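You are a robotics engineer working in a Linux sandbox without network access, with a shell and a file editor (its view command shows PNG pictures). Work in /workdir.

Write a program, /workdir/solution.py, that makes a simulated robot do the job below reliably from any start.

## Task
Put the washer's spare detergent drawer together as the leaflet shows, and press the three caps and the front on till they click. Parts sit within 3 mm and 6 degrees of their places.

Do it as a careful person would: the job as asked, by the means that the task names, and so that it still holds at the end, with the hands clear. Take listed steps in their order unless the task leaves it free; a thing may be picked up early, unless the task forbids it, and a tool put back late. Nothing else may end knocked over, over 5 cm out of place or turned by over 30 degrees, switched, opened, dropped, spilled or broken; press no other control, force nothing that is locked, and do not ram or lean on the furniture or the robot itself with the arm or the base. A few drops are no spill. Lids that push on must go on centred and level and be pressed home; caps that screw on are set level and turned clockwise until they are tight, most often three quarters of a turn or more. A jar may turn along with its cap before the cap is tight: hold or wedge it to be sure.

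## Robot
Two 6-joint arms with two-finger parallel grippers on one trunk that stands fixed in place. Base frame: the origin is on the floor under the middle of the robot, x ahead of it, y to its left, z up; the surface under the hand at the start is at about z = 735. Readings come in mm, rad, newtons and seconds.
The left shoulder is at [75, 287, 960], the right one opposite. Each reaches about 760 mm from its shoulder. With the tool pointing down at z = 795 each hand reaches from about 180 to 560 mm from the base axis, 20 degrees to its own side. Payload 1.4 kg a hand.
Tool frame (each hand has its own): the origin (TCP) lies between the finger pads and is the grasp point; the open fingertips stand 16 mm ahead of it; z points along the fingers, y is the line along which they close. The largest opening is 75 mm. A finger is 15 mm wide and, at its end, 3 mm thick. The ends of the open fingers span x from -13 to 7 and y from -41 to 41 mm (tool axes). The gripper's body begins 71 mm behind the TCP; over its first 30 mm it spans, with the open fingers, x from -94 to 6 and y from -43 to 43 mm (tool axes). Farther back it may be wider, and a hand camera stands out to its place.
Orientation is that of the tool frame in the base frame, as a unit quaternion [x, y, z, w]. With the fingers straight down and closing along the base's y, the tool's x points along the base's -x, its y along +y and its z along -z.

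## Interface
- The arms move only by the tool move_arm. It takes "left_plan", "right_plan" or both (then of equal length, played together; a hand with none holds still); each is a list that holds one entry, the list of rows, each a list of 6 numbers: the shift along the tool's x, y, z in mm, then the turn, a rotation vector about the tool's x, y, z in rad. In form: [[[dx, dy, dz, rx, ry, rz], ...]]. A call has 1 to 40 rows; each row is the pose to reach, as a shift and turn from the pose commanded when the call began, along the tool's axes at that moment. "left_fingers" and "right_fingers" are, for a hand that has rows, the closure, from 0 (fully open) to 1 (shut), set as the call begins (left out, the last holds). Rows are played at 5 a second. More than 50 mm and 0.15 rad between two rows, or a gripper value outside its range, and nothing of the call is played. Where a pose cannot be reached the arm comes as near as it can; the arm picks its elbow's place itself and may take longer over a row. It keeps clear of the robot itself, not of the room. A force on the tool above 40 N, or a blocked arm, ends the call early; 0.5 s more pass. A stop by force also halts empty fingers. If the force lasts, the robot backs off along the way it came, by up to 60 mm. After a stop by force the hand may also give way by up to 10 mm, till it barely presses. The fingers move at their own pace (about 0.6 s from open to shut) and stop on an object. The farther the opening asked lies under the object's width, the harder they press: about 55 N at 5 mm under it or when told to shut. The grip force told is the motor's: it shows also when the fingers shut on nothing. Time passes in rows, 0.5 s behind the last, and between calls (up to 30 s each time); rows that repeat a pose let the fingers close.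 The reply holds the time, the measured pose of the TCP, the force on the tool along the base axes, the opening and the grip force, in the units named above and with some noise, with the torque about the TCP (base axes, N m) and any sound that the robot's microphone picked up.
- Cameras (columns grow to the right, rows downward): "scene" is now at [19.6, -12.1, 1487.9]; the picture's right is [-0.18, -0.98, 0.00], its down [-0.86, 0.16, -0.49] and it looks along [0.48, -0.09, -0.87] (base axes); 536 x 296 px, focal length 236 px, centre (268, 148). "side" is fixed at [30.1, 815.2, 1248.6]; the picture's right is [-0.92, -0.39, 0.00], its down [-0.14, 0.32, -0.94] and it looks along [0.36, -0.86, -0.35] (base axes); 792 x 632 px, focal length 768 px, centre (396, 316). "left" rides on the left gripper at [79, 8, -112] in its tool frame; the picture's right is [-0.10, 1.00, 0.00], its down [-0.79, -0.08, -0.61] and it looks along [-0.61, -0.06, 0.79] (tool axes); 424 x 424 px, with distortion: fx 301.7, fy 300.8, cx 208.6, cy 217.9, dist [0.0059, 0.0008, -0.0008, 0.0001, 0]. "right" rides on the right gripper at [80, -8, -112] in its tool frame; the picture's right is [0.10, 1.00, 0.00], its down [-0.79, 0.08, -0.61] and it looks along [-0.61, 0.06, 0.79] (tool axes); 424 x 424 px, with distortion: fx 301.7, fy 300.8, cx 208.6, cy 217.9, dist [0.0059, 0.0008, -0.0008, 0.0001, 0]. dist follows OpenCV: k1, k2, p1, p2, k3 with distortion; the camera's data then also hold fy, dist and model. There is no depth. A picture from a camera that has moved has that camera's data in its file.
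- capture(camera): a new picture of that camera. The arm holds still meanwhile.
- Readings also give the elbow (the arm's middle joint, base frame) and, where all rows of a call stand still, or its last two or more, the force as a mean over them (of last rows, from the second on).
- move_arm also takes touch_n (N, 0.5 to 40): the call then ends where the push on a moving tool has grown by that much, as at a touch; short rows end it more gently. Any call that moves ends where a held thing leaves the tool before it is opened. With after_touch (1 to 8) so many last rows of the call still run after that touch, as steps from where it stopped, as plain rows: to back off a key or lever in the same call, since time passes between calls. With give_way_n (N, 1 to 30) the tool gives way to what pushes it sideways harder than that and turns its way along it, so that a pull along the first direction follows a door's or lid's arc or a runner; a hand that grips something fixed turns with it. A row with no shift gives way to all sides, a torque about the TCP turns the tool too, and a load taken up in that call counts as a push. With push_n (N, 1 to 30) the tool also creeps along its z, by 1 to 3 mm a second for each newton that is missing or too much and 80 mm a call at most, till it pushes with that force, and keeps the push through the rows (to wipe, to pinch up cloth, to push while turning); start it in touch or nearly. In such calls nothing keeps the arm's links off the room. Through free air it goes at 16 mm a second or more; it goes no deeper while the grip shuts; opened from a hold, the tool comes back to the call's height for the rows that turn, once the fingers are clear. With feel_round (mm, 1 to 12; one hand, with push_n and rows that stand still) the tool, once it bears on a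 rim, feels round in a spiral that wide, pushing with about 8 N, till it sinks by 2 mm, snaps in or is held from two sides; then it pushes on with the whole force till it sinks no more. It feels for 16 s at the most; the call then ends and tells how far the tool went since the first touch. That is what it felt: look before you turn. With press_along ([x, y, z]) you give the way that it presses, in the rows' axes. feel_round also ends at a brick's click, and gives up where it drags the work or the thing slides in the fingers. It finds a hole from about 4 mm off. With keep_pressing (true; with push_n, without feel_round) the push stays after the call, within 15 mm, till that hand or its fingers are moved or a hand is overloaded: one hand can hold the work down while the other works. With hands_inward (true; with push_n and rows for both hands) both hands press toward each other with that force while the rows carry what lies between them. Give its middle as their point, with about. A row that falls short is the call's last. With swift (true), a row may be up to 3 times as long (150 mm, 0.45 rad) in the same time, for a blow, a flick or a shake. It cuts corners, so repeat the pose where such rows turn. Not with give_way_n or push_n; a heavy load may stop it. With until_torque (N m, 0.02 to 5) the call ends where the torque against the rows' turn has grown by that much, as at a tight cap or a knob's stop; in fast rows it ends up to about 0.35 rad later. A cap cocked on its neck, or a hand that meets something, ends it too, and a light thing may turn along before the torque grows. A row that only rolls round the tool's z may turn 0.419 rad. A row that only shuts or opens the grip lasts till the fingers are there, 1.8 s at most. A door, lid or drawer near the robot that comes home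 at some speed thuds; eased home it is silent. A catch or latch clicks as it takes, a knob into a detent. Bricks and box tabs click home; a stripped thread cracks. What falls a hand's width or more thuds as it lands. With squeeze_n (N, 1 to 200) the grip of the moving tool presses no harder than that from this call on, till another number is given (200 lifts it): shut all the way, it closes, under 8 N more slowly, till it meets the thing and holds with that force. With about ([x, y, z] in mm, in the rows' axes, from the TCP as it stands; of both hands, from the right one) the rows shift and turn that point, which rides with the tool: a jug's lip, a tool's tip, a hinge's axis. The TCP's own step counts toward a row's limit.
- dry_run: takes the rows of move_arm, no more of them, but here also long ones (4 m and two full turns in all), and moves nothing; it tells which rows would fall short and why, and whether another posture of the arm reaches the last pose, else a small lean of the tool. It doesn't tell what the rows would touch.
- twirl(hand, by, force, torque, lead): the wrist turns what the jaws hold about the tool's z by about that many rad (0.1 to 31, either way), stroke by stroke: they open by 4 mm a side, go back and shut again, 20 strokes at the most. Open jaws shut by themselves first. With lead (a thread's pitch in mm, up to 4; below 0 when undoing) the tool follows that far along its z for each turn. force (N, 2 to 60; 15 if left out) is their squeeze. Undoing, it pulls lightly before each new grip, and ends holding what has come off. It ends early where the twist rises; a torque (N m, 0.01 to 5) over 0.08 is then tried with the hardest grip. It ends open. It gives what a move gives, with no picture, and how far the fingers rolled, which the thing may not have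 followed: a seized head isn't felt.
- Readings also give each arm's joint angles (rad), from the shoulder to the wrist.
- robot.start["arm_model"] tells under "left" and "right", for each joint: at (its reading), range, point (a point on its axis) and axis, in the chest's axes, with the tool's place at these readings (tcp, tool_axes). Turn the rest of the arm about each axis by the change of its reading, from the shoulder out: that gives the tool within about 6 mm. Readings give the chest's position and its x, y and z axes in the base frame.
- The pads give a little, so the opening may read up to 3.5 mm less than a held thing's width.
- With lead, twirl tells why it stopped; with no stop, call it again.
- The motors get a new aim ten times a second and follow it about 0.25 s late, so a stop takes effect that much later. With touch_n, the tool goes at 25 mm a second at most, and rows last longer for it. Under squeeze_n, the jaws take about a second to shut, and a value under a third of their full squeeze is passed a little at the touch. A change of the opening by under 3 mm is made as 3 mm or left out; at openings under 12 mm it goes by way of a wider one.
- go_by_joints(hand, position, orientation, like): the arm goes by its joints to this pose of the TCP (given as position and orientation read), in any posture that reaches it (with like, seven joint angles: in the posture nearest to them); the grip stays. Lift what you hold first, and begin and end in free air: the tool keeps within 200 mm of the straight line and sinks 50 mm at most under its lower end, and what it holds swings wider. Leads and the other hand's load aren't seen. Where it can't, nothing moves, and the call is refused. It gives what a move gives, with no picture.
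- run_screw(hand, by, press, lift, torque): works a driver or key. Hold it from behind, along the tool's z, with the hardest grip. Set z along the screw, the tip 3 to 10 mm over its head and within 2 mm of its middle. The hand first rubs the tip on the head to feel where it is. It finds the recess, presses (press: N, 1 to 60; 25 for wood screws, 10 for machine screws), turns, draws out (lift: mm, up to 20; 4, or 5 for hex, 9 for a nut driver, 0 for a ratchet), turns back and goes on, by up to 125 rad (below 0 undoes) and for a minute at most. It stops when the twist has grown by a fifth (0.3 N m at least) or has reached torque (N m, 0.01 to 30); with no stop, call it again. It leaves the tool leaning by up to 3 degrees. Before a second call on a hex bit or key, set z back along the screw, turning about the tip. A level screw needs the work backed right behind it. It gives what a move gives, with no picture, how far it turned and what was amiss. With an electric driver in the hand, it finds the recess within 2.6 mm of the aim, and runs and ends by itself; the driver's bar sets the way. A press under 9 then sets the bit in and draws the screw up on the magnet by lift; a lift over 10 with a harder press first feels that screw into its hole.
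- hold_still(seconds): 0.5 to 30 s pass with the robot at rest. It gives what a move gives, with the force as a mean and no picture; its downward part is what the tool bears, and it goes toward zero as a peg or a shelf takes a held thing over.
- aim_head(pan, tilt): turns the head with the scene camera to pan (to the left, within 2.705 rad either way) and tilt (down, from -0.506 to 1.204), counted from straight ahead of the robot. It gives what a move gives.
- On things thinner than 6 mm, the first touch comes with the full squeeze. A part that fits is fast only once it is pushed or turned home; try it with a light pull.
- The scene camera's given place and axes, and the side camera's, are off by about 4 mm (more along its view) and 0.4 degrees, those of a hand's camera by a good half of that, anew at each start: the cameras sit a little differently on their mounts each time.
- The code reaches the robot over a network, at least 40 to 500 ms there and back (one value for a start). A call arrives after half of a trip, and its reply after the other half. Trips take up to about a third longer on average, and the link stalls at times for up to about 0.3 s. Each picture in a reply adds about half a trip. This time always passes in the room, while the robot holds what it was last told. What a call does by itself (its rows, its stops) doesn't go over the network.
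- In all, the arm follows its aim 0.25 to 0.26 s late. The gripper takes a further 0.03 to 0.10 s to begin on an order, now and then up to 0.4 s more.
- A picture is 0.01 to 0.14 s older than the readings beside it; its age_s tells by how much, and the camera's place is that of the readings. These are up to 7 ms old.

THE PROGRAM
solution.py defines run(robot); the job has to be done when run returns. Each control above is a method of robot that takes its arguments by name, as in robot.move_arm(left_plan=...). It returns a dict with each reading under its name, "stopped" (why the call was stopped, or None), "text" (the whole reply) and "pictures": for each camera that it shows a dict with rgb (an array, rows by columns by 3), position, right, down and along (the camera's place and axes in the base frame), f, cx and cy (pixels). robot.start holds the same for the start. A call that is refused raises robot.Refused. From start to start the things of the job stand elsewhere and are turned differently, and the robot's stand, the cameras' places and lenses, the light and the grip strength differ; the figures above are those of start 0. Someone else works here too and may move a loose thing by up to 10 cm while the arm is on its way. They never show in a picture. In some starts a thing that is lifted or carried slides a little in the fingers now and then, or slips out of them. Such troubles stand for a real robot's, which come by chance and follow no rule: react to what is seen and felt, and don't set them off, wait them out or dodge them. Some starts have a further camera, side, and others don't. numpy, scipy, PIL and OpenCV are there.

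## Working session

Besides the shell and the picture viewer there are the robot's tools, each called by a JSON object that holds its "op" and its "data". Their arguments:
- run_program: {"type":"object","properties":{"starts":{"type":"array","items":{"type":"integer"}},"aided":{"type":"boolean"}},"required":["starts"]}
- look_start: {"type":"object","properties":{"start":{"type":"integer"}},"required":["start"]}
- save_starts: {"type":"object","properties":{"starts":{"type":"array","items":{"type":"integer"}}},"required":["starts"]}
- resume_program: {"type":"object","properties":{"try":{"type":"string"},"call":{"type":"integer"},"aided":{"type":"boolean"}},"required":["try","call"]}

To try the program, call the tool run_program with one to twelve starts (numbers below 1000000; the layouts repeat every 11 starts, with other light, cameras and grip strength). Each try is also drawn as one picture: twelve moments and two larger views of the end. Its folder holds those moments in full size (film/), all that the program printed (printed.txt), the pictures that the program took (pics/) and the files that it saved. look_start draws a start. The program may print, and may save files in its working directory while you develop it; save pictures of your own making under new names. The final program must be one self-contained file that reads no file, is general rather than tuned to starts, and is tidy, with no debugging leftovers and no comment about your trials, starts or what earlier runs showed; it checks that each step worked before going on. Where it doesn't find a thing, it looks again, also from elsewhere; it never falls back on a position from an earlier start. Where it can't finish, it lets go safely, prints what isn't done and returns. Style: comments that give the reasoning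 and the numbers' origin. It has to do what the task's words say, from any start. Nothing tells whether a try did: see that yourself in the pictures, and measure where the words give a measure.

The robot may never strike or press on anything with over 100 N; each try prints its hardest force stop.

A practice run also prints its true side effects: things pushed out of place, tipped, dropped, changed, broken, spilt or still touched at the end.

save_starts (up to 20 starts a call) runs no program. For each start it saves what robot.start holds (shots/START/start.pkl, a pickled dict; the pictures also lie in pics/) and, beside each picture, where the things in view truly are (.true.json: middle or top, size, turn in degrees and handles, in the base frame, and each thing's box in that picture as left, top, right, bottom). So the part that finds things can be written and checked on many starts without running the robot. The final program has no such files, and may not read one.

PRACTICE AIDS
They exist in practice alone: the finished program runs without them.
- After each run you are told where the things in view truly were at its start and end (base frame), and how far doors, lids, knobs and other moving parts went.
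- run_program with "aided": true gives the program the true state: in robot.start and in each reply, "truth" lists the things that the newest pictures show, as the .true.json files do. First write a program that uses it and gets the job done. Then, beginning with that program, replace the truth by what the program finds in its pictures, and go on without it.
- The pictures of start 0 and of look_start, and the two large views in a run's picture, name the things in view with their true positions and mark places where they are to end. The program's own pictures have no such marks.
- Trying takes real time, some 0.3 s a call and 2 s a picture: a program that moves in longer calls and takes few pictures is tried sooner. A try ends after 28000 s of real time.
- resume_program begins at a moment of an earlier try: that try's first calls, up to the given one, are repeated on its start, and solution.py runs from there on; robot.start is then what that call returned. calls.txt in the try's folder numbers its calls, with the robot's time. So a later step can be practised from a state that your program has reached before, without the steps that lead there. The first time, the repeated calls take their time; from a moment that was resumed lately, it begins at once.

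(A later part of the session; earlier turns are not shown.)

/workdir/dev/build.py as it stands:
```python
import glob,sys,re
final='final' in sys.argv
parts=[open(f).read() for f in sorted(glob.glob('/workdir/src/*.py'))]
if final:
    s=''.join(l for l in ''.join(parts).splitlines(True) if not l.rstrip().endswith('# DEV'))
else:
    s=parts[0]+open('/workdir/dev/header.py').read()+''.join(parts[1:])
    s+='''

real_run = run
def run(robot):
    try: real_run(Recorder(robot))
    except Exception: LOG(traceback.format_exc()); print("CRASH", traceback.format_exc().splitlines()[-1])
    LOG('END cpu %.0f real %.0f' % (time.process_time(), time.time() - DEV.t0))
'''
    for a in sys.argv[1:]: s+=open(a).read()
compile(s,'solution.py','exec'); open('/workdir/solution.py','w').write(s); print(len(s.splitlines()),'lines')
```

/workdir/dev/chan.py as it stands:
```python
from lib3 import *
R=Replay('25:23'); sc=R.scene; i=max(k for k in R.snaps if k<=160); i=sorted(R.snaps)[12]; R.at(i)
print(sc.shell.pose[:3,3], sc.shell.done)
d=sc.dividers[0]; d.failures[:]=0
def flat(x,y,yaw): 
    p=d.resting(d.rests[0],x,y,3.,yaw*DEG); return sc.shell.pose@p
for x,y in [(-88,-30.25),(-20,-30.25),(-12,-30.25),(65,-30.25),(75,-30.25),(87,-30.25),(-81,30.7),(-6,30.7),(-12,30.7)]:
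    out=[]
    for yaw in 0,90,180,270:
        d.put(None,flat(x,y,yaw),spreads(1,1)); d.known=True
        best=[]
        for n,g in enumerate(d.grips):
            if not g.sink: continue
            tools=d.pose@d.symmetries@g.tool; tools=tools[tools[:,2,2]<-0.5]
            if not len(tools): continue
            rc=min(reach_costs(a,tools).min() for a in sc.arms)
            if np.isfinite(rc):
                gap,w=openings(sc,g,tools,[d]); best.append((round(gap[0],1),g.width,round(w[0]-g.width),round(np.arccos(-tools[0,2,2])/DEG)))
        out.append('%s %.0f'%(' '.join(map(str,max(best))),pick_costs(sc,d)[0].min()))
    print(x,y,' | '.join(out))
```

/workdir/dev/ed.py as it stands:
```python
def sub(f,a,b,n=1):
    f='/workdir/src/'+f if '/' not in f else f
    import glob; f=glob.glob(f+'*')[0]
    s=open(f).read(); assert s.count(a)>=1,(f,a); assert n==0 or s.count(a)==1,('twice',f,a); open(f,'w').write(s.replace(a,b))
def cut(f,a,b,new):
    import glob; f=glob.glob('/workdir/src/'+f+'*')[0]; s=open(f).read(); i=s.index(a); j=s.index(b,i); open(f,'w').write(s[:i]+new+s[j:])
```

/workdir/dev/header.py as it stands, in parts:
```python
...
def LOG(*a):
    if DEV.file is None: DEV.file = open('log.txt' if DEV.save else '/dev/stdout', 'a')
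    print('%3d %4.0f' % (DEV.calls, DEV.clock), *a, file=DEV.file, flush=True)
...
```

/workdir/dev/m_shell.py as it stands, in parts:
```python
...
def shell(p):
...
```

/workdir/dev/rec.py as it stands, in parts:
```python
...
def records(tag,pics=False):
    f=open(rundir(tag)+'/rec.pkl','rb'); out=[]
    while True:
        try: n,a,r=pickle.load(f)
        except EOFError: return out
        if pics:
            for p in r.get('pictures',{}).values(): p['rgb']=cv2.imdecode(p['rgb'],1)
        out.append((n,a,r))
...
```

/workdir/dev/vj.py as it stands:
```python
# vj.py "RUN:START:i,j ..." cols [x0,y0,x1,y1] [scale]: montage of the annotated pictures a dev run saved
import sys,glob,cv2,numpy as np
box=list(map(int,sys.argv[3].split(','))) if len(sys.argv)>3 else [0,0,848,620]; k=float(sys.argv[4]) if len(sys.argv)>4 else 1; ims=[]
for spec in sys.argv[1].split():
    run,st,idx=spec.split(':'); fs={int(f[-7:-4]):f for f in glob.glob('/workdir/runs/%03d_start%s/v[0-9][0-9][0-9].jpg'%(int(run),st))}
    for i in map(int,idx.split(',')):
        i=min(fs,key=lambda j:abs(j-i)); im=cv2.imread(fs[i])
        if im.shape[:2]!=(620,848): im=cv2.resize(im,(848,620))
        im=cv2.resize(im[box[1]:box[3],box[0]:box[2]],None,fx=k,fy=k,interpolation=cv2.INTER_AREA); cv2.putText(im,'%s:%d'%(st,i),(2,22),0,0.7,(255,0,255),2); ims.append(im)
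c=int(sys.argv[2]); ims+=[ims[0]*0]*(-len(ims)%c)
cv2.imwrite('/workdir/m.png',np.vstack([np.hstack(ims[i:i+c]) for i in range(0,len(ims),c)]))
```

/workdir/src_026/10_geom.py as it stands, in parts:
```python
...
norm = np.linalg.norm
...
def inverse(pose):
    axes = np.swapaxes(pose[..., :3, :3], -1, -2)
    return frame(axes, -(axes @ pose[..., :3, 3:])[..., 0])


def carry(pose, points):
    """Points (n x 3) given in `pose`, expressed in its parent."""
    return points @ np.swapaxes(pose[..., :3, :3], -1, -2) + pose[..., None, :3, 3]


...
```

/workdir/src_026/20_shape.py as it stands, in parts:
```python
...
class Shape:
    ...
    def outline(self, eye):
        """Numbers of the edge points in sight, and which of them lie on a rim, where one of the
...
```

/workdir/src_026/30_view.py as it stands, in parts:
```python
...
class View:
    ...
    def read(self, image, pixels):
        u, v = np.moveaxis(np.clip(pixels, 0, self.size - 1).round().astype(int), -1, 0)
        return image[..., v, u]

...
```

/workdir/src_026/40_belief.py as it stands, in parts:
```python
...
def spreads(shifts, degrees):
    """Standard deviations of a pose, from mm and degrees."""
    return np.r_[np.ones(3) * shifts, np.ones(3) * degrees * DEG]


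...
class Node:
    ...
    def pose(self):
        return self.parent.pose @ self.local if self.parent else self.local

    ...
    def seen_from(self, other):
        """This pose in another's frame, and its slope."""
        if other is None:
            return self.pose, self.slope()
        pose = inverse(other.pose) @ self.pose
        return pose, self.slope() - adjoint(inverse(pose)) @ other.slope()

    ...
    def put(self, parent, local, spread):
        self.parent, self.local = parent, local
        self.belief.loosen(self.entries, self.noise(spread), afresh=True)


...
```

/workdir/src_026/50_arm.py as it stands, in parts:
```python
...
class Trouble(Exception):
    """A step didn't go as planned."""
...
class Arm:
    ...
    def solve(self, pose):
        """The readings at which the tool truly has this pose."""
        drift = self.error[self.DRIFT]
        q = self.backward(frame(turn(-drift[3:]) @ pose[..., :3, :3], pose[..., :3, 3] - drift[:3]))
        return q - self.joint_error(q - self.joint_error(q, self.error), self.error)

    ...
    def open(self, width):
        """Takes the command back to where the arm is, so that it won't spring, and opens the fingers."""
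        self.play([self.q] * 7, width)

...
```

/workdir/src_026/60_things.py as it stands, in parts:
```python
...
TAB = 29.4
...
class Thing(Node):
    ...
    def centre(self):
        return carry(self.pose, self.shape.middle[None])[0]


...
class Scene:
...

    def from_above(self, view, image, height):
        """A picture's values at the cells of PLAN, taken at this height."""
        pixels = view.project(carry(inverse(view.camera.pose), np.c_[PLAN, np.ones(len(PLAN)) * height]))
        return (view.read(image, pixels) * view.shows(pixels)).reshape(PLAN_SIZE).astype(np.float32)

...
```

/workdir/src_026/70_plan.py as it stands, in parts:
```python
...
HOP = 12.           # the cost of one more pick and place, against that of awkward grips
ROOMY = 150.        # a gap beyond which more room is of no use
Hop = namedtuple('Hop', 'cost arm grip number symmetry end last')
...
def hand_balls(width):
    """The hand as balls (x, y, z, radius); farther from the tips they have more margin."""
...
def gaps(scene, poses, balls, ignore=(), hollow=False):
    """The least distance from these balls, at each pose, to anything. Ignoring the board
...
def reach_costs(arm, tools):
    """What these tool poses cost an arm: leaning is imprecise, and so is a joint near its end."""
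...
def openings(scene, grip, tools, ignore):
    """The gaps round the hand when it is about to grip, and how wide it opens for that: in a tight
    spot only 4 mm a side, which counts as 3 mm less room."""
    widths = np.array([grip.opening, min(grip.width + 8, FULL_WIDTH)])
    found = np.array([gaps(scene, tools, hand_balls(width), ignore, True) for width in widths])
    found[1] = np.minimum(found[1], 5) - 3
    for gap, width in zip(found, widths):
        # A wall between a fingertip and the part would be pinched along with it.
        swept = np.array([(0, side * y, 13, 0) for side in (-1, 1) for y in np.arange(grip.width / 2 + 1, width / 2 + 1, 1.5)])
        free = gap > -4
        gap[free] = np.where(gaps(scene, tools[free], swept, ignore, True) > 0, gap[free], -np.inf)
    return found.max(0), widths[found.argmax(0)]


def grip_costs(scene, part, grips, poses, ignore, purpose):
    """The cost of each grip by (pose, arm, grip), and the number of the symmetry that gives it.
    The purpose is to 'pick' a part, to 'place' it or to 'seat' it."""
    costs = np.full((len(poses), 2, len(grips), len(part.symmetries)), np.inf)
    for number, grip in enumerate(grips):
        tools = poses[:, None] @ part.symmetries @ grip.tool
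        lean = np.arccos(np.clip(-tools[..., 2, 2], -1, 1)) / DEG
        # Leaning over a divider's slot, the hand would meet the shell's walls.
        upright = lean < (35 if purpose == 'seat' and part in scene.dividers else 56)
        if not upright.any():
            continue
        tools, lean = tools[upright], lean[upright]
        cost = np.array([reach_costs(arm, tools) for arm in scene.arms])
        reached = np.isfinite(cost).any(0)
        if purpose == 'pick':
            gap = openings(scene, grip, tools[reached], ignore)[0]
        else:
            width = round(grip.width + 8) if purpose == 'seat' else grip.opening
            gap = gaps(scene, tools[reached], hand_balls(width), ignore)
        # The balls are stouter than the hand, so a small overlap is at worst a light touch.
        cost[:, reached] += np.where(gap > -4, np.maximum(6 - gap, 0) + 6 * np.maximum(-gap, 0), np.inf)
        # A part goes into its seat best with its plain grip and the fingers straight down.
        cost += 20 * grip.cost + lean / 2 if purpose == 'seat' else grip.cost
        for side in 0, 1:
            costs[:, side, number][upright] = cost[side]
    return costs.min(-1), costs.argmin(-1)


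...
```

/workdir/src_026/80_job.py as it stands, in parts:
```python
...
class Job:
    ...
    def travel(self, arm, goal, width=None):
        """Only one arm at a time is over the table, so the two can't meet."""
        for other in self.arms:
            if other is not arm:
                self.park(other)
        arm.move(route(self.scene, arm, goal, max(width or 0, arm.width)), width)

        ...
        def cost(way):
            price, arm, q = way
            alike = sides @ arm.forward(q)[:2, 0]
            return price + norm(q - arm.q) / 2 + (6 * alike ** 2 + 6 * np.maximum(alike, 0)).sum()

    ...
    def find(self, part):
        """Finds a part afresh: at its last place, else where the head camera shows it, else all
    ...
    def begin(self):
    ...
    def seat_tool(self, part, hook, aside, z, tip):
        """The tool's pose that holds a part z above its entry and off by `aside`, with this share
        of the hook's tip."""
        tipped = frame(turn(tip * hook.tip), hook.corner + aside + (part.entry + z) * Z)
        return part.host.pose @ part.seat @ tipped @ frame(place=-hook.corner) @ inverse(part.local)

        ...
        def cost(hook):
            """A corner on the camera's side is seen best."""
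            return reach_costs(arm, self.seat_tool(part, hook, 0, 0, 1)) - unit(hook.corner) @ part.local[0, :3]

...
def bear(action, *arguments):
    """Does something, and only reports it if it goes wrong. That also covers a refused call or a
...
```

```bash
cd /workdir/dev && python3 - <<'E'
from ed import *
sub('70',"ROOMY = 150.  ","""# The balls that stand for the hand are stouter than it, so they may overlap things a little. Inside
# the shell nothing can be moved away, but there the tapered fingers slide along the walls.
OVERLAP, OVERLAP_IN_SHELL = 4., 8.
ROOMY = 150.  """)
sub('70',"        free = gap > -4\n","        free = gap > -OVERLAP_IN_SHELL\n")
sub('70',"""        # The balls are stouter than the hand, so a small overlap is at worst a light touch.
        cost[:, reached] += np.where(gap > -4, np""","""        cost[:, reached] += np.where(gap > -overlap, np""")
sub('70',"""len(part.symmetries)), np.inf)
    for number, grip""","""len(part.symmetries)), np.inf)
    overlap = OVERLAP_IN_SHELL if purpose == 'pick' and scene.encloses(part) else OVERLAP
    for number, grip""")
sub('60',"    def from_above(self","""    def encloses(self, part):
        \"\"\"Whether a part's middle lies within the shell's outline.\"\"\"
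        place = carry(inverse(self.shell.pose), part.centre[None])[0]
        return part is not self.shell and bool((np.abs(place) < self.shell.shape.half)[:2].all())

    def from_above(self""")
sub('80',"""        if other is None:
            self.find(part)""","""        if other is None or (other is scene.shell and scene.encloses(part)):
            self.find(part)""")
E
cat > e4.py <<'E'


# experiment: lets each divider fall into the shell, then installs it
import random
real_thread = Job.thread
gone = set()
def thread(self, arm, hook):
    part = arm.held
    if part.name in gone: return real_thread(self, arm, hook)
    gone.add(part.name)
    aside = np.array([random.uniform(-25, 25), random.uniform(-6, 12), 0])
    self.travel(arm, arm.solve(self.seat_tool(part, hook, aside, random.uniform(5, 30), random.random())))
    arm.held = None; arm.open(arm.width + 10); arm.open(0); arm.held = part
    LOG('DROPPED', part.name)
    raise Trouble('forced drop')
Job.thread = thread
def assemble(self):
    scene = self.scene
    self.begin()
    tries = dict.fromkeys(scene.parts, 0)
    while not scene.shell.done and tries[scene.shell] < 4: bear(self.advance, [scene.shell], tries)
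    for d in scene.dividers:
        while not d.done and tries[d] < 7: bear(self.advance, [d], tries)
        if not d.done: break
Job.assemble = assemble
E
cd .. && python3 dev/build.py dev/e4.py && cd dev && python3 chan.py | head -3
```

```text
2390 lines
[319.52  -0.21 735.03] True
-88 -30.25 -3.4 29.4 8 0 31 | -6.9 29.4 18 15 57 | -3.4 29.4 8 0 31 | -5.5 29.4 18 0 46
-20 -30.25 -3.0 55.9 18 0 31 | -3.8 56.8 18 0 37 | -3.0 55.9 18 0 31 | 1.0 56.8 18 0 9
```

{"op": "run_program", "data": {"starts": [22,23,24,25,26,27], "aided": true}}

```text
start 22: the program ran to its end; ended at 642 s after 205 calls; force stops 0; side effects: none; picture: runs/027_start22/film.png
truly, at the start (base frame, mm): detergent drawer shell middle [445.0, -33.0, 762.0], turned -81.0 degrees; divider middle [454.0, -320.0, 772.0], turned -81.0 degrees; divider middle [463.0, -380.0, 772.0], turned -81.0 degrees; green insert middle [433.0, 139.0, 767.0], turned -148.0 degrees; yellow insert middle [373.0, 229.0, 767.0], turned -90.0 degrees; blue insert middle [556.0, 261.0, 766.0], turned 158.0 degrees; green siphon cap middle [533.0, -504.0, 745.0], turned -20.0 degrees; yellow siphon cap middle [542.0, -306.0, 765.0], turned -81.0 degrees; blue siphon cap middle [459.0, 267.0, 765.0], turned -81.0 degrees; drawer front middle [511.0, -208.0, 761.0], turned -79.0 degrees; small orange t-shirt middle [501.0, 518.0, 766.0], its own corners (two of the hem, then the upper outer ends) [[469.0, 507.0, 744.0], [495.0, 500.0, 736.0], [559.0, 432.0, 736.0], [474.0, 618.0, 737.0]], the middle of its top edge [545.0, 535.0, 737.0], 21% lying open; small folded t-shirt middle [308.0, 777.0, 766.0], turned -89.0 degrees; small folded t-shirt middle [307.0, 780.0, 745.0], turned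 -91.0 degrees
truly, at the end (base frame, mm): detergent drawer shell middle [290.0, -48.0, 753.0], turned 97.0 degrees; divider middle [332.0, -132.0, 740.0], turned -81.0 degrees; divider middle [465.0, -379.0, 772.0], turned -81.0 degrees; green insert middle [434.0, 139.0, 767.0], turned -148.0 degrees; yellow insert middle [373.0, 229.0, 767.0], turned -90.0 degrees; blue insert middle [557.0, 262.0, 766.0], turned 159.0 degrees; green siphon cap middle [533.0, -504.0, 745.0], turned -20.0 degrees; yellow siphon cap middle [545.0, -306.0, 765.0], turned -81.0 degrees; blue siphon cap middle [459.0, 268.0, 765.0], turned -81.0 degrees; drawer front middle [512.0, -207.0, 761.0], turned -70.0 degrees; small folded t-shirt middle [308.0, 777.0, 766.0], turned -89.0 degrees; small folded t-shirt middle [307.0, 780.0, 745.0], turned -91.0 degrees
the right arm halted: stopped in row 1 (right hand): the held thing left the tool; the commanded pose is now the measured one
forced drop
the part isn't rightly between the fingers
the part isn't rightly between the fingers
the part isn't rightly between the fingers
the part isn't rightly between the fingers
the part isn't rightly between the fingers
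the part isn't rightly between the fingers
Not done: green insert, yellow insert, blue insert, front, green cap, yellow cap, blue cap, first divider, second divider

start 23: the program ran to its end; ended at 1009 s after 347 calls; force stops 0; side effects: none; picture: runs/027_start23/film.png
truly, at the start (base frame, mm): detergent drawer shell middle [515.0, -128.0, 762.0], turned -90.0 degrees; divider middle [480.0, -413.0, 772.0], turned -90.0 degrees; divider middle [480.0, -473.0, 772.0], turned -90.0 degrees; green insert middle [371.0, -233.0, 758.0], turned 152.0 degrees; yellow insert middle [562.0, 63.0, 767.0], turned -32.0 degrees; blue insert middle [659.0, 74.0, 767.0], turned 2.0 degrees; green siphon cap middle [585.0, -564.0, 745.0], turned -2.0 degrees; yellow siphon cap middle [570.0, -413.0, 765.0], turned -90.0 degrees; blue siphon cap middle [559.0, 168.0, 755.0], turned 62.0 degrees; drawer front middle [513.0, -350.0, 761.0], turned -82.0 degrees; small orange t-shirt middle [551.0, 418.0, 766.0], its own corners (two of the hem, then the upper outer ends) [[519.0, 407.0, 744.0], [545.0, 400.0, 736.0], [609.0, 332.0, 736.0], [524.0, 518.0, 737.0]], the middle of its top edge [595.0, 435.0, 737.0], 21% lying open; small folded t-shirt middle [358.0, 677.0, 766.0], turned -89.0 degrees; small folded t-shirt middle [357.0, 680.0, 745.0], turned -91.0 degrees
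truly, at the end (base frame, mm): detergent drawer shell middle [321.0, -4.0, 753.0], turned -92.0 degrees; divider middle [361.0, 287.0, 736.0], turned 105.0 degrees; divider middle [480.0, -473.0, 772.0], turned -90.0 degrees; green insert middle [371.0, -233.0, 758.0], turned 152.0 degrees; yellow insert middle [562.0, 63.0, 767.0], turned -32.0 degrees; blue insert middle [659.0, 74.0, 767.0], turned 2.0 degrees; green siphon cap middle [585.0, -564.0, 745.0], turned -2.0 degrees; yellow siphon cap middle [570.0, -413.0, 765.0], turned -90.0 degrees; blue siphon cap middle [560.0, 167.0, 755.0], turned 11.0 degrees; drawer front middle [513.0, -350.0, 761.0], turned -72.0 degrees; small folded t-shirt middle [358.0, 677.0, 766.0], turned -89.0 degrees; small folded t-shirt middle [357.0, 680.0, 745.0], turned -91.0 degrees
forced drop
the part isn't rightly between the fingers
the first divider hasn't come upright
the first divider hasn't come upright
the first divider hasn't come upright
the first divider hasn't come upright
the first divider hasn't come upright
the left arm halted: stopped in row 4 (left hand): the held thing left the tool; the commanded pose is now the measured one
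Not done: green insert, yellow insert, blue insert, front, green cap, yellow cap, blue cap, first divider, second divider

start 24: the program ran to its end; ended at 698 s after 255 calls; force stops 0; side effects: none; picture: runs/027_start24/film.png
truly, at the start (base frame, mm): detergent drawer shell middle [442.0, 236.0, 762.0], turned -12.0 degrees; divider middle [477.0, -36.0, 772.0], turned -90.0 degrees; divider middle [477.0, -96.0, 772.0], turned -90.0 degrees; green insert middle [485.0, 441.0, 767.0], turned 19.0 degrees; yellow insert middle [433.0, 593.0, 767.0], turned -122.0 degrees; blue insert middle [667.0, 374.0, 765.0], turned -19.0 degrees; green siphon cap middle [552.0, -201.0, 745.0], turned -65.0 degrees; yellow siphon cap middle [567.0, -35.0, 765.0], turned -90.0 degrees; blue siphon cap middle [568.0, 545.0, 765.0], turned -90.0 degrees; drawer front middle [514.0, 39.0, 761.0], turned -128.0 degrees; washer drawer parts board middle [540.0, 240.0, 745.0], turned -90.0 degrees
truly, at the end (base frame, mm): detergent drawer shell middle [295.0, 0.0, 753.0], turned 89.0 degrees; divider middle [354.0, 303.0, 736.0], turned -57.0 degrees; divider middle [477.0, -96.0, 772.0], turned -90.0 degrees; green insert middle [485.0, 441.0, 767.0], turned 19.0 degrees; yellow insert middle [433.0, 593.0, 767.0], turned -122.0 degrees; blue insert middle [667.0, 374.0, 765.0], turned -18.0 degrees; green siphon cap middle [552.0, -201.0, 745.0], turned -65.0 degrees; yellow siphon cap middle [567.0, -35.0, 765.0], turned -90.0 degrees; blue siphon cap middle [568.0, 545.0, 765.0], turned -90.0 degrees; drawer front middle [514.0, 39.0, 761.0], turned -105.0 degrees
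the left arm halted: stopped in row 16 (left hand): the held thing left the tool; the commanded pose is now the measured one
forced drop
the part isn't rightly between the fingers
the first divider hasn't come upright
the left arm halted: stopped in row 30 (left hand): the held thing left the tool; the commanded pose is now the measured one
the first divider hasn't come upright
the first divider hasn't come upright
the left arm halted: stopped in row 7 (left hand): the held thing left the tool; the commanded pose is now the measured one
Not done: green insert, yellow insert, blue insert, front, green cap, yellow cap, blue cap, first divider, second divider

start 25: the program ran to its end; ended at 745 s after 217 calls; force stops 0; side effects: none; picture: runs/027_start25/film.png
truly, at the start (base frame, mm): detergent drawer shell middle [453.0, -54.0, 762.0], turned -86.0 degrees; divider middle [437.0, -341.0, 772.0], turned -86.0 degrees; divider middle [441.0, -400.0, 772.0], turned -86.0 degrees; green insert middle [591.0, 0.0, 767.0], turned 137.0 degrees; yellow insert middle [433.0, 187.0, 767.0], turned 9.0 degrees; blue insert middle [582.0, 206.0, 767.0], turned -144.0 degrees; green siphon cap middle [541.0, -433.0, 755.0], turned -177.0 degrees; yellow siphon cap middle [527.0, -335.0, 765.0], turned -86.0 degrees; blue siphon cap middle [494.0, 244.0, 765.0], turned -86.0 degrees; drawer front middle [467.0, -263.0, 770.0], turned -86.0 degrees; small orange t-shirt middle [501.0, 518.0, 766.0], its own corners (two of the hem, then the upper outer ends) [[469.0, 507.0, 744.0], [495.0, 500.0, 736.0], [559.0, 432.0, 736.0], [474.0, 618.0, 737.0]], the middle of its top edge [545.0, 535.0, 737.0], 21% lying open; small folded t-shirt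 middle [308.0, 777.0, 766.0], turned -89.0 degrees; small folded t-shirt middle [307.0, 780.0, 745.0], turned -91.0 degrees
truly, at the end (base frame, mm): detergent drawer shell middle [283.0, -32.0, 753.0], turned 98.0 degrees; divider middle [325.0, -115.0, 740.0], turned -80.0 degrees; divider middle [441.0, -400.0, 772.0], turned -86.0 degrees; green insert middle [591.0, 0.0, 767.0], turned 137.0 degrees; yellow insert middle [433.0, 187.0, 767.0], turned 9.0 degrees; blue insert middle [583.0, 206.0, 767.0], turned -144.0 degrees; green siphon cap middle [541.0, -430.0, 755.0], turned 112.0 degrees; yellow siphon cap middle [527.0, -335.0, 765.0], turned -86.0 degrees; blue siphon cap middle [494.0, 244.0, 765.0], turned -86.0 degrees; drawer front middle [467.0, -263.0, 770.0], turned -86.0 degrees; small folded t-shirt middle [308.0, 777.0, 766.0], turned -89.0 degrees; small folded t-shirt middle [307.0, 780.0, 745.0], turned -91.0 degrees
forced drop
the part isn't rightly between the fingers
the part isn't rightly between the fingers
the part isn't rightly between the fingers
the part isn't rightly between the fingers
the part isn't rightly between the fingers
Not done: green insert, yellow insert, blue insert, front, green cap, yellow cap, blue cap, first divider, second divider

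start 26: the program ran to its end; ended at 794 s after 231 calls; force stops 0; side effects: none; picture: runs/027_start26/film.png
truly, at the start (base frame, mm): detergent drawer shell middle [456.0, -11.0, 762.0], turned -91.0 degrees; divider middle [415.0, -295.0, 772.0], turned -91.0 degrees; divider middle [414.0, -355.0, 772.0], turned -91.0 degrees; green insert middle [381.0, 210.0, 767.0], turned -14.0 degrees; yellow insert middle [454.0, 390.0, 763.0], turned -106.0 degrees; blue insert middle [600.0, -93.0, 767.0], turned 73.0 degrees; green siphon cap middle [486.0, -369.0, 755.0], turned 89.0 degrees; yellow siphon cap middle [505.0, -297.0, 765.0], turned -91.0 degrees; blue siphon cap middle [523.0, 283.0, 765.0], turned -91.0 degrees; drawer front middle [452.0, -221.0, 770.0], turned -91.0 degrees; washer drawer parts board middle [486.0, -21.0, 745.0], turned -91.0 degrees
truly, at the end (base frame, mm): detergent drawer shell middle [281.0, -84.0, 758.0], turned 24.0 degrees; divider middle [212.0, -147.0, 743.0], turned 179.0 degrees; divider middle [414.0, -355.0, 772.0], turned -91.0 degrees; green insert middle [381.0, 210.0, 767.0], turned -14.0 degrees; yellow insert middle [454.0, 390.0, 763.0], turned -106.0 degrees; blue insert middle [600.0, -93.0, 767.0], turned 73.0 degrees; green siphon cap middle [484.0, -369.0, 755.0], turned 160.0 degrees; yellow siphon cap middle [505.0, -297.0, 765.0], turned -91.0 degrees; blue siphon cap middle [523.0, 283.0, 765.0], turned -91.0 degrees; drawer front middle [455.0, -231.0, 770.0], turned -85.0 degrees; small folded t-shirt middle [308.0, 827.0, 766.0], turned -89.0 degrees; small folded t-shirt middle [307.0, 830.0, 745.0], turned -91.0 degrees
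forced drop
the part isn't rightly between the fingers
the part isn't rightly between the fingers
the part isn't rightly between the fingers
the part isn't rightly between the fingers
the part isn't rightly between the fingers
the part isn't rightly between the fingers
Not done: green insert, yellow insert, blue insert, front, green cap, yellow cap, blue cap, first divider, second divider

start 27: the program ran to its end; ended at 1026 s after 374 calls; force stops 0; side effects: none; picture: runs/027_start27/film.png
truly, at the start (base frame, mm): detergent drawer shell middle [434.0, 243.0, 762.0], turned -37.0 degrees; divider middle [478.0, -25.0, 772.0], turned -90.0 degrees; divider middle [478.0, -85.0, 772.0], turned -90.0 degrees; green insert middle [671.0, 260.0, 765.0], turned -74.0 degrees; yellow insert middle [398.0, 622.0, 763.0], turned -59.0 degrees; blue insert middle [524.0, 441.0, 767.0], turned 125.0 degrees; green siphon cap middle [568.0, -85.0, 765.0], turned -90.0 degrees; yellow siphon cap middle [568.0, -25.0, 765.0], turned -90.0 degrees; blue siphon cap middle [572.0, 533.0, 755.0], turned -170.0 degrees; drawer front middle [509.0, 53.0, 761.0], turned -94.0 degrees; washer drawer parts board middle [543.0, 250.0, 745.0], turned -90.0 degrees
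truly, at the end (base frame, mm): detergent drawer shell middle [337.0, 11.0, 753.0], turned 104.0 degrees; divider middle [379.0, -35.0, 767.0], turned -77.0 degrees; divider middle [359.0, 47.0, 767.0], turned 104.0 degrees; green insert middle [671.0, 260.0, 765.0], turned -74.0 degrees; yellow insert middle [398.0, 622.0, 763.0], turned -59.0 degrees; blue insert middle [524.0, 441.0, 767.0], turned 125.0 degrees; green siphon cap middle [568.0, -85.0, 765.0], turned -90.0 degrees; yellow siphon cap middle [568.0, -25.0, 765.0], turned -90.0 degrees; blue siphon cap middle [572.0, 536.0, 755.0], turned 120.0 degrees; drawer front middle [509.0, 53.0, 761.0], turned -59.0 degrees
forced drop
forced drop
the part isn't rightly between the fingers
the second divider hasn't come upright
the second divider hasn't come upright
Not done: green insert, yellow insert, blue insert, front, green cap, yellow cap, blue cap
```

```bash
cd /workdir && cp final_026.py solution.py; for s in 22 25 26; do echo "== $s"; grep -E "DROPPED|BLOCKED|hop|gripped" runs/027_start$s/log.txt | cut -c1-120 | tail -n +5 | head -14; done; echo; echo == 23;  grep -E "hop|gripped|swing|upright|stood" runs/027_start23/log.txt | cut -c1-120 | tail -n +5 | head -34; echo == 27; grep -E "hop|gripped|swing|upright|stood" runs/027_start27/log.txt | cut -c1-120 | tail -n +5 | head -12
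```

```text
== 22
 60  172   hop first divider right 1.5 2.7 22.0 lean 0 last True [ 319. -107.  738.]
 67  189    gripped 2.3 2.7 [ 1.3  1.6  0.4 -0.   0.4 -0.2]
 72  201 DROPPED first divider
 79  225   hop first divider right 57.8 29.4 47.4 lean 10 last True [ 478. -419.  736.]
 91  257    gripped 0.0 29.4 [  0.6   5.  -20.3  -0.8   0.7  -0.7]
100  290   hop first divider right 44.9 56.8 74.8 lean 27 last False [ 334. -436.  736.]
112  327    gripped 10.4 56.8 [ 2.9  7.3  1.9 -1.5  0.4  0.4]
121  362   hop first divider right 62.7 29.4 47.4 lean 13 last True [ 478. -420.  736.]
133  398    gripped 0.0 29.4 [  5.7   2.7 -20.1  -0.2   1.   -0.2]
140  420   hop first divider right 73.1 31.7 49.7 lean 29 last False [460. -52. 745.]
142  434   hop first divider right 57.4 31.7 49.7 lean 33 last False [484. -66. 745.]
154  459    gripped 9.4 31.7 [ 6.9  2.   6.1 -0.6  0.3 -0.1]
163  495   hop first divider right 57.9 31.7 49.7 lean 31 last False [460. -52. 745.]
167  513   hop first divider right 49.0 56.8 74.8 lean 30 last False [488. -80. 745.]
== 25
 58  145 DROPPED first divider
 67  184   hop first divider right 60.6 29.4 47.4 lean 3 last True [ 467. -446.  736.]
 79  214    gripped 0.0 29.4 [ 5.6 -1.9 -9.1  0.6  1.8  0.1]
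 93  280   hop first divider right 80.2 29.4 47.4 lean 31 last True [ 467. -446.  736.]
 98  305   hop first divider right 69.0 29.4 47.4 lean 11 last True [ 467. -446.  736.]
110  328    gripped 0.0 29.4 [ 13.2   9.9 -27.3  -2.5   2.9  -0.4]
124  395   hop first divider right 55.4 29.4 47.4 lean 8 last True [ 374. -191.  736.]
137  439    gripped 0.0 29.4 [ -2.    3.3 -29.8  -0.5   0.9   0.1]
158  528 BLOCKED the first divider can't be gripped
183  647   hop first divider right 63.6 31.7 49.7 lean 49 last False [488.  60. 745.]
191  672    gripped 0.0 31.7 [-4.3 -7.   6.8  0.3 -0.1  0.1]
198  695   hop first divider right 58.9 31.7 49.7 lean 50 last False [484.  -6. 745.]
202  712   hop first divider right 58.4 31.7 49.7 lean 50 last False [ 314. -436.  736.]
214  733    gripped 0.0 31.7 [ 0.9 -3.1 -1.5  0.4 -0.  -0.1]
== 26
 54  151 DROPPED first divider
 61  175   hop first divider right 60.6 29.4 47.4 lean 1 last True [ 558. -406.  736.]
 73  208    gripped 0.0 29.4 [ -2.7  -2.7 -23.    0.6  -0.7   0.1]
 84  248   hop first divider right 20.7 29.4 47.4 lean 2 last True [ 558. -406.  736.]
 99  323   hop first divider right 23.1 29.4 47.4 lean 31 last True [ 558. -406.  736.]
101  336   hop first divider right 20.6 29.4 47.4 lean 43 last True [ 558. -406.  736.]
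103  340   hop first divider right 19.5 29.4 47.4 lean 43 last True [ 558. -406.  736.]
115  364    gripped 0.0 29.4 [-2.2  1.   0.7 -0.7 -0.6 -0.3]
122  386 BLOCKED the first divider can't be gripped
122  386   hop first divider left 64.9 29.4 48.0 lean 27 last True [302. 486. 738.]
132  434   hop first divider left 76.4 29.4 47.4 lean 29 last True [500.  72. 745.]
146  482    gripped 2.3 29.4 [ -9.2  -3.1 -28.2   0.1   0.6  -1.1]
166  570   hop first divider right 84.1 31.7 49.7 lean 46 last False [486.  36. 745.]
183  646   hop first divider right 61.9 31.7 49.7 lean 55 last False [412. 100. 745.]

== 23
 68  229   hop first divider left 68.6 31.7 49.7 lean 53 last False [384. 314. 736.]
 77  256    gripped 0.5 31.7 [-7.9  6.5  5.2 -0.3 -0.4 -0.5]
 84  278   hop first divider left 46.7 55.9 73.9 lean 1 last False [344. 454. 736.]
 94  307    gripped 55.0 55.9 [-0.3  1.2  9.5 -0.2  0.1 -0.2]
104  329   hop first divider left 14.5 29.4 47.4 lean 0 last True [471. 247. 736.]
115  355    gripped 29.2 29.4 [ 1.   1.1  3.2 -0.3  0.1 -0. ]
127  386    swing 0 0.0 2.6 -1.6
128  388    swing 0 0.0 2.8 -1.4
129  392    swing 0.2 0.0 1.3 -4.4
130  396    swing 0.4 4.2 -4.2 -5.6
131  401    swing 0.7 0.0 7.1 -2.8
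132  405    swing 1 0.0 0.0 -3.7
133  407    swing 1 0.0 0.4 -3.5
136  412 TROUBLE the first divider hasn't come upright
153  460   hop first divider left 30.3 29.4 47.4 lean 6 last True [471. 247. 736.]
162  491    gripped 29.2 29.4 [ 0.2  2.1  2.  -0.5 -0.   0.3]
174  522    swing 0 0.0 3.1 -2.1
175  525    swing 0 0.0 3.5 -2.3
176  528    swing 0.2 0.2 -0.2 -7.0
177  532    swing 0.4 0.0 5.8 -3.7
178  537    swing 0.7 0.0 3.9 -3.1
179  541    swing 1 0.0 1.2 -0.8
180  543    swing 1 0.0 0.8 -0.2
183  548 TROUBLE the first divider hasn't come upright
200  597   hop first divider left 14.5 29.4 47.4 lean 1 last True [471. 247. 736.]
212  630    gripped 29.2 29.4 [ 0.5 -1.1  1.6  0.3  0.3  0.1]
224  658    swing 0 0.0 2.5 -1.6
225  660    swing 0 0.0 2.7 -1.3
226  664    swing 0.2 0.7 -0.7 -5.4
227  668    swing 0.4 0.0 5.2 -6.2
228  673    swing 0.7 0.0 3.7 -5.3
229  678    swing 1 0.0 0.5 -3.0
230  680    swing 1 0.0 0.2 -1.8
233  685 TROUBLE the first divider hasn't come upright
== 27
 59  168   hop first divider right 58.6 55.9 73.9 lean 19 last False [ 352. -260.  736.]
 63  182   hop first divider right 55.2 55.9 73.9 lean 13 last False [ 352. -260.  736.]
 75  205    gripped 54.9 55.9 [ 0.3  2.5  2.5 -0.5 -0.3  0. ]
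 87  230   hop first divider right 22.6 29.4 47.4 lean 0 last True [ 500. -131.  736.]
 95  248    gripped 29.1 29.4 [-0.5  2.   1.5 -0.3 -0.  -0.1]
107  276    swing 0 1.2 -1.2 1.2
108  278    swing 0 2.1 -0.9 1.1
109  282    swing 0.2 6.1 -4.0 -7.0
110  287    swing 0.4 11.6 -5.5 -5.1
111  292    swing 0.7 10.0 1.5 4.0
112  298    swing 1 1.6 8.4 6.7
113  300    swing 1 0.0 7.3 5.6
```

```bash
cd /workdir && python3 dev/vj.py "27:23:120,124,135,167,171,182 27:22:87,89 27:25:77,108 27:26:69,71" 4 100,60,748,600 0.6; sed -n 116,137p runs/027_start23/log.txt | cut -c1-150 | head -5; grep -nE "^ ?(11[5-9]|12[0-9]|13[0-6]) " runs/027_start23/log.txt | cut -c1-190
```

```text
 92  302    lower 8.9 [-1.4  1.7  2.1]
 93  304    lower 2.1 [-0.2  0.7 -0.5]
 94  307    gripped 55.0 55.9 [-0.3  1.2  9.5 -0.2  0.1 -0.2]
 96  310       follow first divider 0.79 jump 2.2 0.4
 98  317       follow first divider 0.73 jump 0.1 0.4
134:115  355    gripped 29.2 29.4 [ 1.   1.1  3.2 -0.3  0.1 -0. ]
135:117  358       follow first divider 0.76 jump 0.5 0.5
136:119  365       follow first divider 0.83 jump 0.9 0.7
137:120  368    lower 43.8 [-1.3  0.2 35.9]
138:121  370    lower 35.9 [-1.8  0.3 26.9]
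139:122  373    lower 26.9 [-0.7 -0.1 18.2]
140:123  376    lower 18.2 [-1.7  0.2  9.8]
141:124  378    lower 9.8 [ 1.1 -0.9  3.4]
142:125  380    lower 3.4 [ 1.2 -0.6  2.4]
143:127  386    swing 0 0.0 2.6 -1.6
144:128  388    swing 0 0.0 2.8 -1.4
145:129  392    swing 0.2 0.0 1.3 -4.4
146:130  396    swing 0.4 4.2 -4.2 -5.6
147:131  401    swing 0.7 0.0 7.1 -2.8
148:132  405    swing 1 0.0 0.0 -3.7
149:133  407    swing 1 0.0 0.4 -3.5
150:136  412       follow first divider 0.23 jump 8.4 13.1
151:136  412 TROUBLE the first divider hasn't come upright
```

View /workdir/m.png

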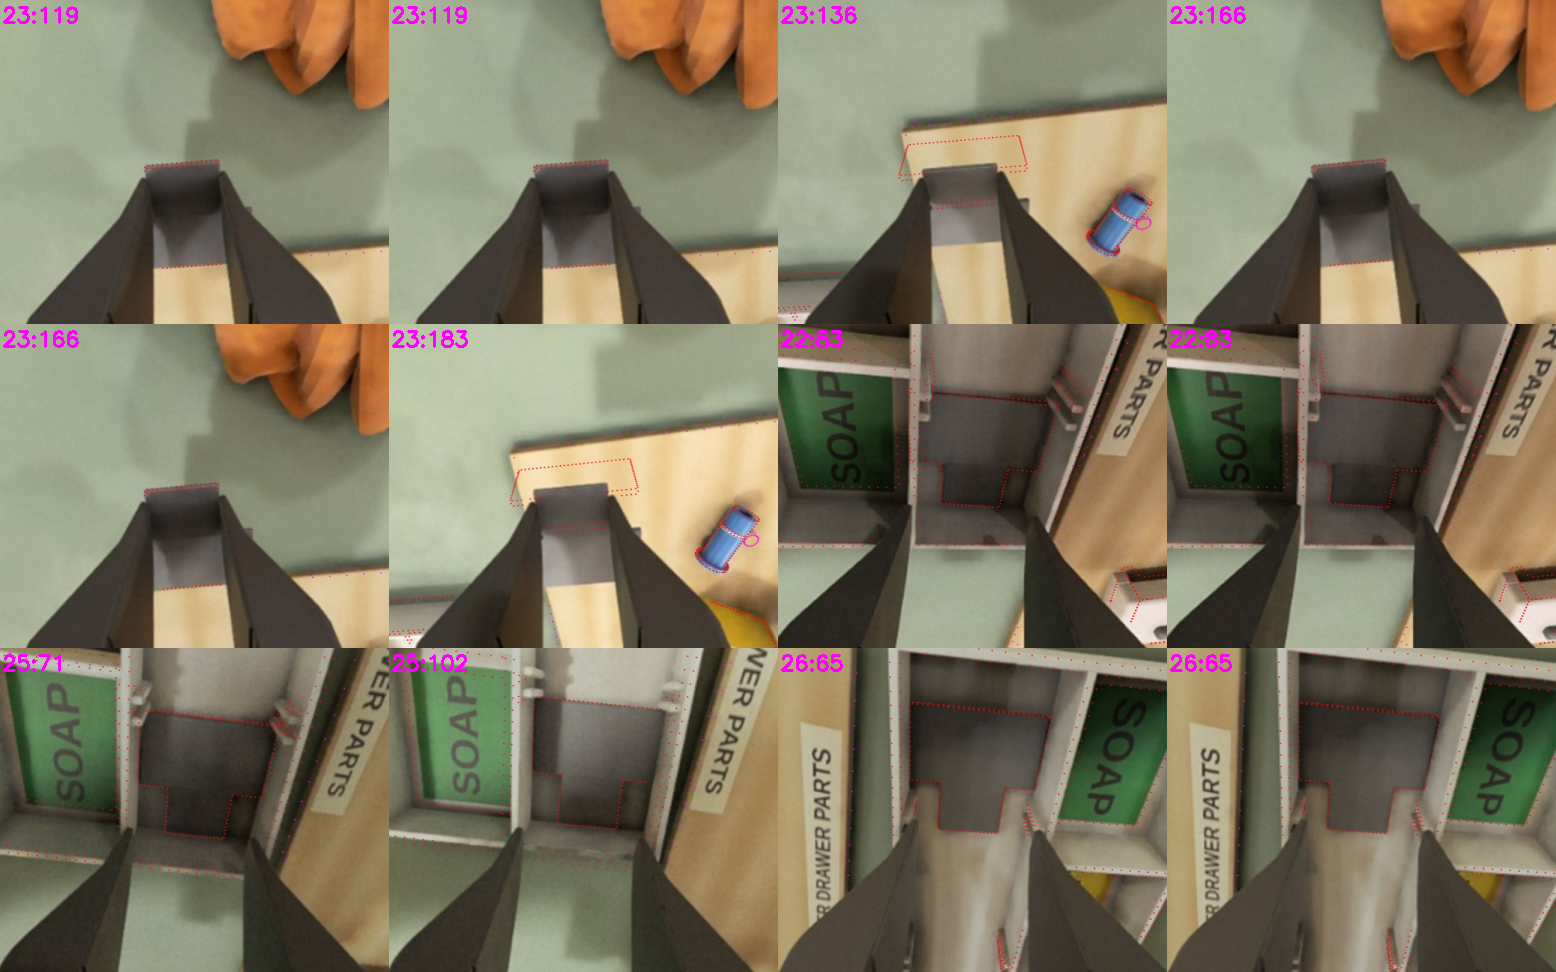

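```bash
cd /workdir/dev && cat > sw.py <<'E'
import sys,glob,re,numpy as np
from rec import records
from scipy.spatial.transform import Rotation
for run in sys.argv[1].split(','):
  for d in sorted(glob.glob('/workdir/runs/%03d_start*'%int(run))):
    st=d.split('start')[1]; L=open(d+'/log.txt').read().splitlines()
    if not any('swing' in l for l in L): continue
    R=[r for r in records(f'{run}:{st}') if 'refused' not in r[2]]; sw=[]
    for l in L:
        w=l.split()
        if ' hop ' in l: side=w[5]; lean=w[10]
        if 'gripped' in l and '[' in l: gz=l.split('[')[1].split()[2]
        if 'swing' in l: sw.append((int(w[0]),*map(float,w[3:7])))
        if sw and ('stood up' in l or 'TROUBLE' in l or 'no swivel' in l):
            r=R[sw[0][0]][2]; e=R[sw[-1][0]][2]
            way=np.subtract(e[side+'_position'],r[side+'_position'])*(1,1,0); way/=np.linalg.norm(way)+1e-9
            A=Rotation.from_quat(r[side+'_orientation']).as_matrix()
            print(run,st,side[0],'lean',lean,'gz',gz,'cam %+.0f'%(A[:,0]@way),'dir %4.0f'%np.degrees(np.arctan2(way[1],way[0])),'gf',r[side+'_gripper_force'],'w',r[side+'_width'],e[side+'_width'],'lag',' '.join('%.0f'%s[3] for s in sw[1:]),'z',' '.join('%.0f'%s[4] for s in sw[1:]),'OK '+l.split('[')[1].split()[4] if 'stood' in l else 'FAIL' if 'upright' in l or 'no swivel' in l else 'LOST'); sw=[]
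E
python3 sw.py 24,25,27
```

```text
24 11 r lean 15 gz 1.3 cam -1 dir    8 gf 6.7 w 29.4 29.7 lag -1 -4 -3 -2 3 2 z 0 -3 -1 2 3 3 OK -5.
24 11 r lean 15 gz 4. cam -1 dir    8 gf 6.3 w 29.4 29.7 lag 1 -3 -1 -2 -4 5 z -1 -5 -2 -1 1 2 OK -4.7
24 13 r lean 30 gz 1.4 cam -1 dir   92 gf 6.2 w 29.6 29.6 lag -2 -2 -0 -0 -1 0 z -3 -1 2 3 4 4 OK -9.
24 13 r lean 0 gz 1.8 cam -1 dir   95 gf 6.8 w 29.6 29.6 lag 1 -2 -5 -1 -1 2 z -2 -6 -5 -0 3 3 OK -11.5
24 13 r lean 0 gz 0.7 cam -1 dir   93 gf 7.1 w 29.6 29.6 lag 2 -2 -5 1 -3 0 z -1 -8 -5 1 2 4 OK -11.1
24 15 l lean 1 gz 1.8 cam +1 dir  -90 gf 5.2 w 29.6 29.6 lag -3 0 -3 -5 12 9 z -3 -3 -4 -3 3 3 OK -3.3
24 15 r lean 0 gz 3. cam -1 dir   92 gf 5.8 w 29.6 29.6 lag 2 1 -3 -1 -8 -1 z 1 -4 -1 1 3 3 OK -15.3
24 17 r lean 1 gz 4.5 cam +1 dir   88 gf 6.5 w 29.6 29.8 lag 2 0 -2 -2 1 2 z -2 -6 -4 -1 3 3 OK 9.6
24 17 l lean 0 gz 5.8 cam -1 dir  -86 gf 6.1 w 29.6 29.8 lag -1 3 1 0 -2 -1 z 1 0 -2 -2 -2 -2 OK -2.5
24 19 r lean 0 gz 0.7 cam +1 dir   88 gf 5.9 w 29.6 29.6 lag -2 -3 -6 1 4 4 z 1 -5 -6 4 7 7 OK 7.4
24 19 r lean 15 gz 2.3 cam -1 dir   84 gf 6.7 w 29.6 29.6 lag 0 -2 -2 -1 -1 0 z -1 -5 -3 0 2 3 OK -9.1
24 21 l lean 15 gz 3. cam -1 dir   -4 gf 5.8 w 29.5 29.5 lag -0 -5 -1 -0 -0 -0 z -1 -7 -2 0 2 2 OK -10.2
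24 21 r lean 30 gz 2. cam -1 dir   83 gf 6.7 w 29.5 29.5 lag 2 0 1 -3 -2 1 z -2 -5 -2 -2 0 1 OK -6.3
25 23 r lean 28 gz 2.7 cam -1 dir   86 gf 6.2 w 29.7 29.7 lag 0 -2 -0 -3 -2 -0 z -3 -3 0 1 3 4 OK -10.3
25 25 r lean 9 gz 7.4 cam -1 dir    5 gf 5.2 w 29.6 29.6 lag 1 -5 10 -0 -2 1 z -1 -5 -4 -4 -1 -1 FAIL
25 25 r lean 4 gz 2.5 cam -1 dir   94 gf 6.2 w 29.6 29.6 lag 4 6 7 4 0 2 z -2 -4 -5 -2 2 -1 FAIL
25 25 r lean 1 gz 4.1 cam -1 dir   93 gf 6.5 w 29.6 29.6 lag 3 2 8 5 2 2 z -1 -3 -6 -3 -1 -3 FAIL
25 25 r lean 1 gz 3.7 cam -1 dir   91 gf 6.5 w 29.6 29.6 lag 2 0 0 -2 -5 -1 z -1 -2 -0 -1 1 1 OK -10.5
25 27 r lean 14 gz 6.5 cam -1 dir   93 gf 5.8 w 29.7 29.7 lag 1 -3 -2 -4 -2 2 z -1 -7 -4 -4 -2 -1 OK -4.4
25 27 l lean 4 gz 5.3 cam -1 dir    2 gf 4.9 w 29.7 29.7 lag -1 -7 -2 1 z 2 -3 -1 2 LOST
27 23 l lean 0 gz 3.2 cam -1 dir  -95 gf 6.5 w 29.7 29.7 lag 3 1 -4 7 0 0 z -1 -4 -6 -3 -4 -4 FAIL
27 23 l lean 6 gz 2. cam -1 dir  -91 gf 6.4 w 29.7 29.7 lag 4 -0 6 4 1 1 z -2 -7 -4 -3 -1 -0 FAIL
27 23 l lean 1 gz 1.6 cam -1 dir  -93 gf 6.4 w 29.7 29.7 lag 3 -1 5 4 0 0 z -1 -5 -6 -5 -3 -2 FAIL
27 23 l lean 0 gz 2.2 cam -1 dir  -96 gf 5.7 w 29.7 29.7 lag 2 -0 3 5 0 -0 z -1 -6 -6 -5 -3 -2 FAIL
27 23 l lean 1 gz 1.6 cam -1 dir  -93 gf 6.5 w 29.7 29.7 lag 3 -1 4 3 1 1 z -0 -5 -7 -6 -0 -0 FAIL
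27 24 l lean 14 gz 6.1 cam -1 dir    0 gf 7.2 w 29.8 29.8 lag 6 1 4 -0 -4 2 z -1 -3 -5 -4 -3 -2 FAIL
27 24 l lean 2 gz 2.8 cam -1 dir    0 gf 6.6 w 29.5 29.5 lag 1 -4 6 0 -2 3 z -0 -3 -5 -4 -2 -0 FAIL
27 24 l lean 2 gz 1.9 cam -1 dir   -0 gf 6.8 w 29.5 29.5 lag 2 -4 8 -2 -1 2 z 0 -4 -4 -4 -3 -1 FAIL
27 27 r lean 0 gz 1.5 cam +1 dir   89 gf 6.4 w 29.7 29.7 lag -1 -4 -6 2 8 7 z 1 -7 -5 4 7 6 OK -1.1
27 27 l lean 2 gz 3.9 cam -1 dir    0 gf 6.6 w 29.4 29.4 lag -1 5 2 -0 -3 2 z -0 -6 -5 -4 -2 -1 FAIL
27 27 l lean 2 gz 1.9 cam -1 dir    1 gf 6.2 w 29.4 29.4 lag 2 5 3 0 -3 2 z -2 -5 -4 -3 -2 0 FAIL
27 27 l lean 14 gz 1.6 cam -1 dir    4 gf 6.5 w 29.7 29.7 lag 1 -4 -5 -2 -1 0 z -3 -5 -3 -1 2 3 OK -14.2
```

```bash
cd /workdir && cp src_026/70_plan.py src/ && cd dev && cat > chan2.py <<'E'
exec(open('chan.py').read().split('for x,y in')[0])
for x,y,yaw in (-88,-30.25,90),(-88,-30.25,270),(-88,-30.25,0):
    d.put(None,flat(x,y,yaw),spreads(1,1)); print('tab dir',(inverse(sc.shell.pose)@d.pose)[:3,2])
    for n,g in enumerate(d.grips):
        if not g.sink or g.width!=TAB: continue
        tools=d.pose@d.symmetries@g.tool; tools=tools[tools[:,2,2]<-0.8]
        if not len(tools): continue
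        loc=inverse(sc.shell.pose)@tools[0]
        print(n,loc[:3,0],[round(float(reach_costs(a,tools)[0]),1) for a in sc.arms],[round(float(gaps(sc,tools,hand_balls(w),[d],True)[0]),1) for w in (47.4,37.4,35.4)])
E
python3 chan2.py
```

```text
[319.52  -0.21 735.03] True
tab dir [-0. -1.  0.]
39 [ 0.    0.87 -0.5 ] [inf, inf] [-6.6, -1.6, -0.6]
40 [ 0.    0.97 -0.26] [inf, inf] [-5.1, -5.1, -5.1]
41 [-0.   -0.97  0.26] [0.4, 0.7] [-6.9, -6.8, -6.8]
42 [ 0.  1. -0.] [inf, inf] [-5.5, -5.5, -5.5]
43 [-0. -1.  0.] [inf, inf] [-11.1, -11.1, -11.1]
44 [0.   0.97 0.26] [inf, inf] [-35.5, -35.5, -35.5]
45 [-0.   -0.97 -0.26] [inf, inf] [-41.9, -41.9, -41.9]
46 [0.   0.87 0.5 ] [inf, inf] [-77.4, -77.4, -77.4]
47 [-0.   -0.87 -0.5 ] [inf, inf] [-62.0, -62.0, -62.0]
tab dir [-0.  1.  0.]
39 [ 0.   -0.87 -0.5 ] [inf, inf] [-33.3, -33.3, -33.3]
40 [ 0.   -0.97 -0.26] [inf, inf] [-10.0, -10.0, -10.0]
41 [-0.    0.97  0.26] [inf, inf] [-6.9, -6.8, -6.8]
42 [ 0. -1. -0.] [0.0, 0.0] [-5.5, -5.5, -5.5]
43 [-0.  1.  0.] [inf, inf] [-3.8, -0.7, 0.2]
44 [-0.   -0.97  0.26] [0.4, inf] [-6.9, -6.5, -6.5]
45 [ 0.    0.97 -0.26] [inf, inf] [-5.1, -3.1, -3.1]
46 [-0.   -0.87  0.5 ] [3.9, inf] [-12.0, -11.5, -10.5]
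47 [ 0.    0.87 -0.5 ] [inf, inf] [-6.6, -6.5, -6.5]
tab dir [-1.  0.  0.]
39 [ 0.87  0.   -0.5 ] [inf, 1.5] [-6.3, -1.3, -0.4]
40 [ 0.97  0.   -0.26] [inf, 0.4] [-5.4, -5.4, -5.4]
41 [-0.97 -0.    0.26] [0.4, inf] [-6.9, -5.0, -4.2]
42 [ 1. -0. -0.] [inf, 0.0] [-5.6, -5.6, -5.6]
43 [-1.  0.  0.] [0.0, inf] [-3.7, -0.4, 0.4]
44 [ 0.97 -0.    0.26] [inf, inf] [-6.3, -6.3, -6.3]
45 [-0.97  0.   -0.26] [0.4, inf] [-5.0, -3.3, -3.3]
46 [ 0.87 -0.    0.5 ] [inf, inf] [-6.8, -6.8, -6.8]
47 [-0.87  0.   -0.5 ] [1.4, inf] [-6.8, -6.8, -6.8]
```

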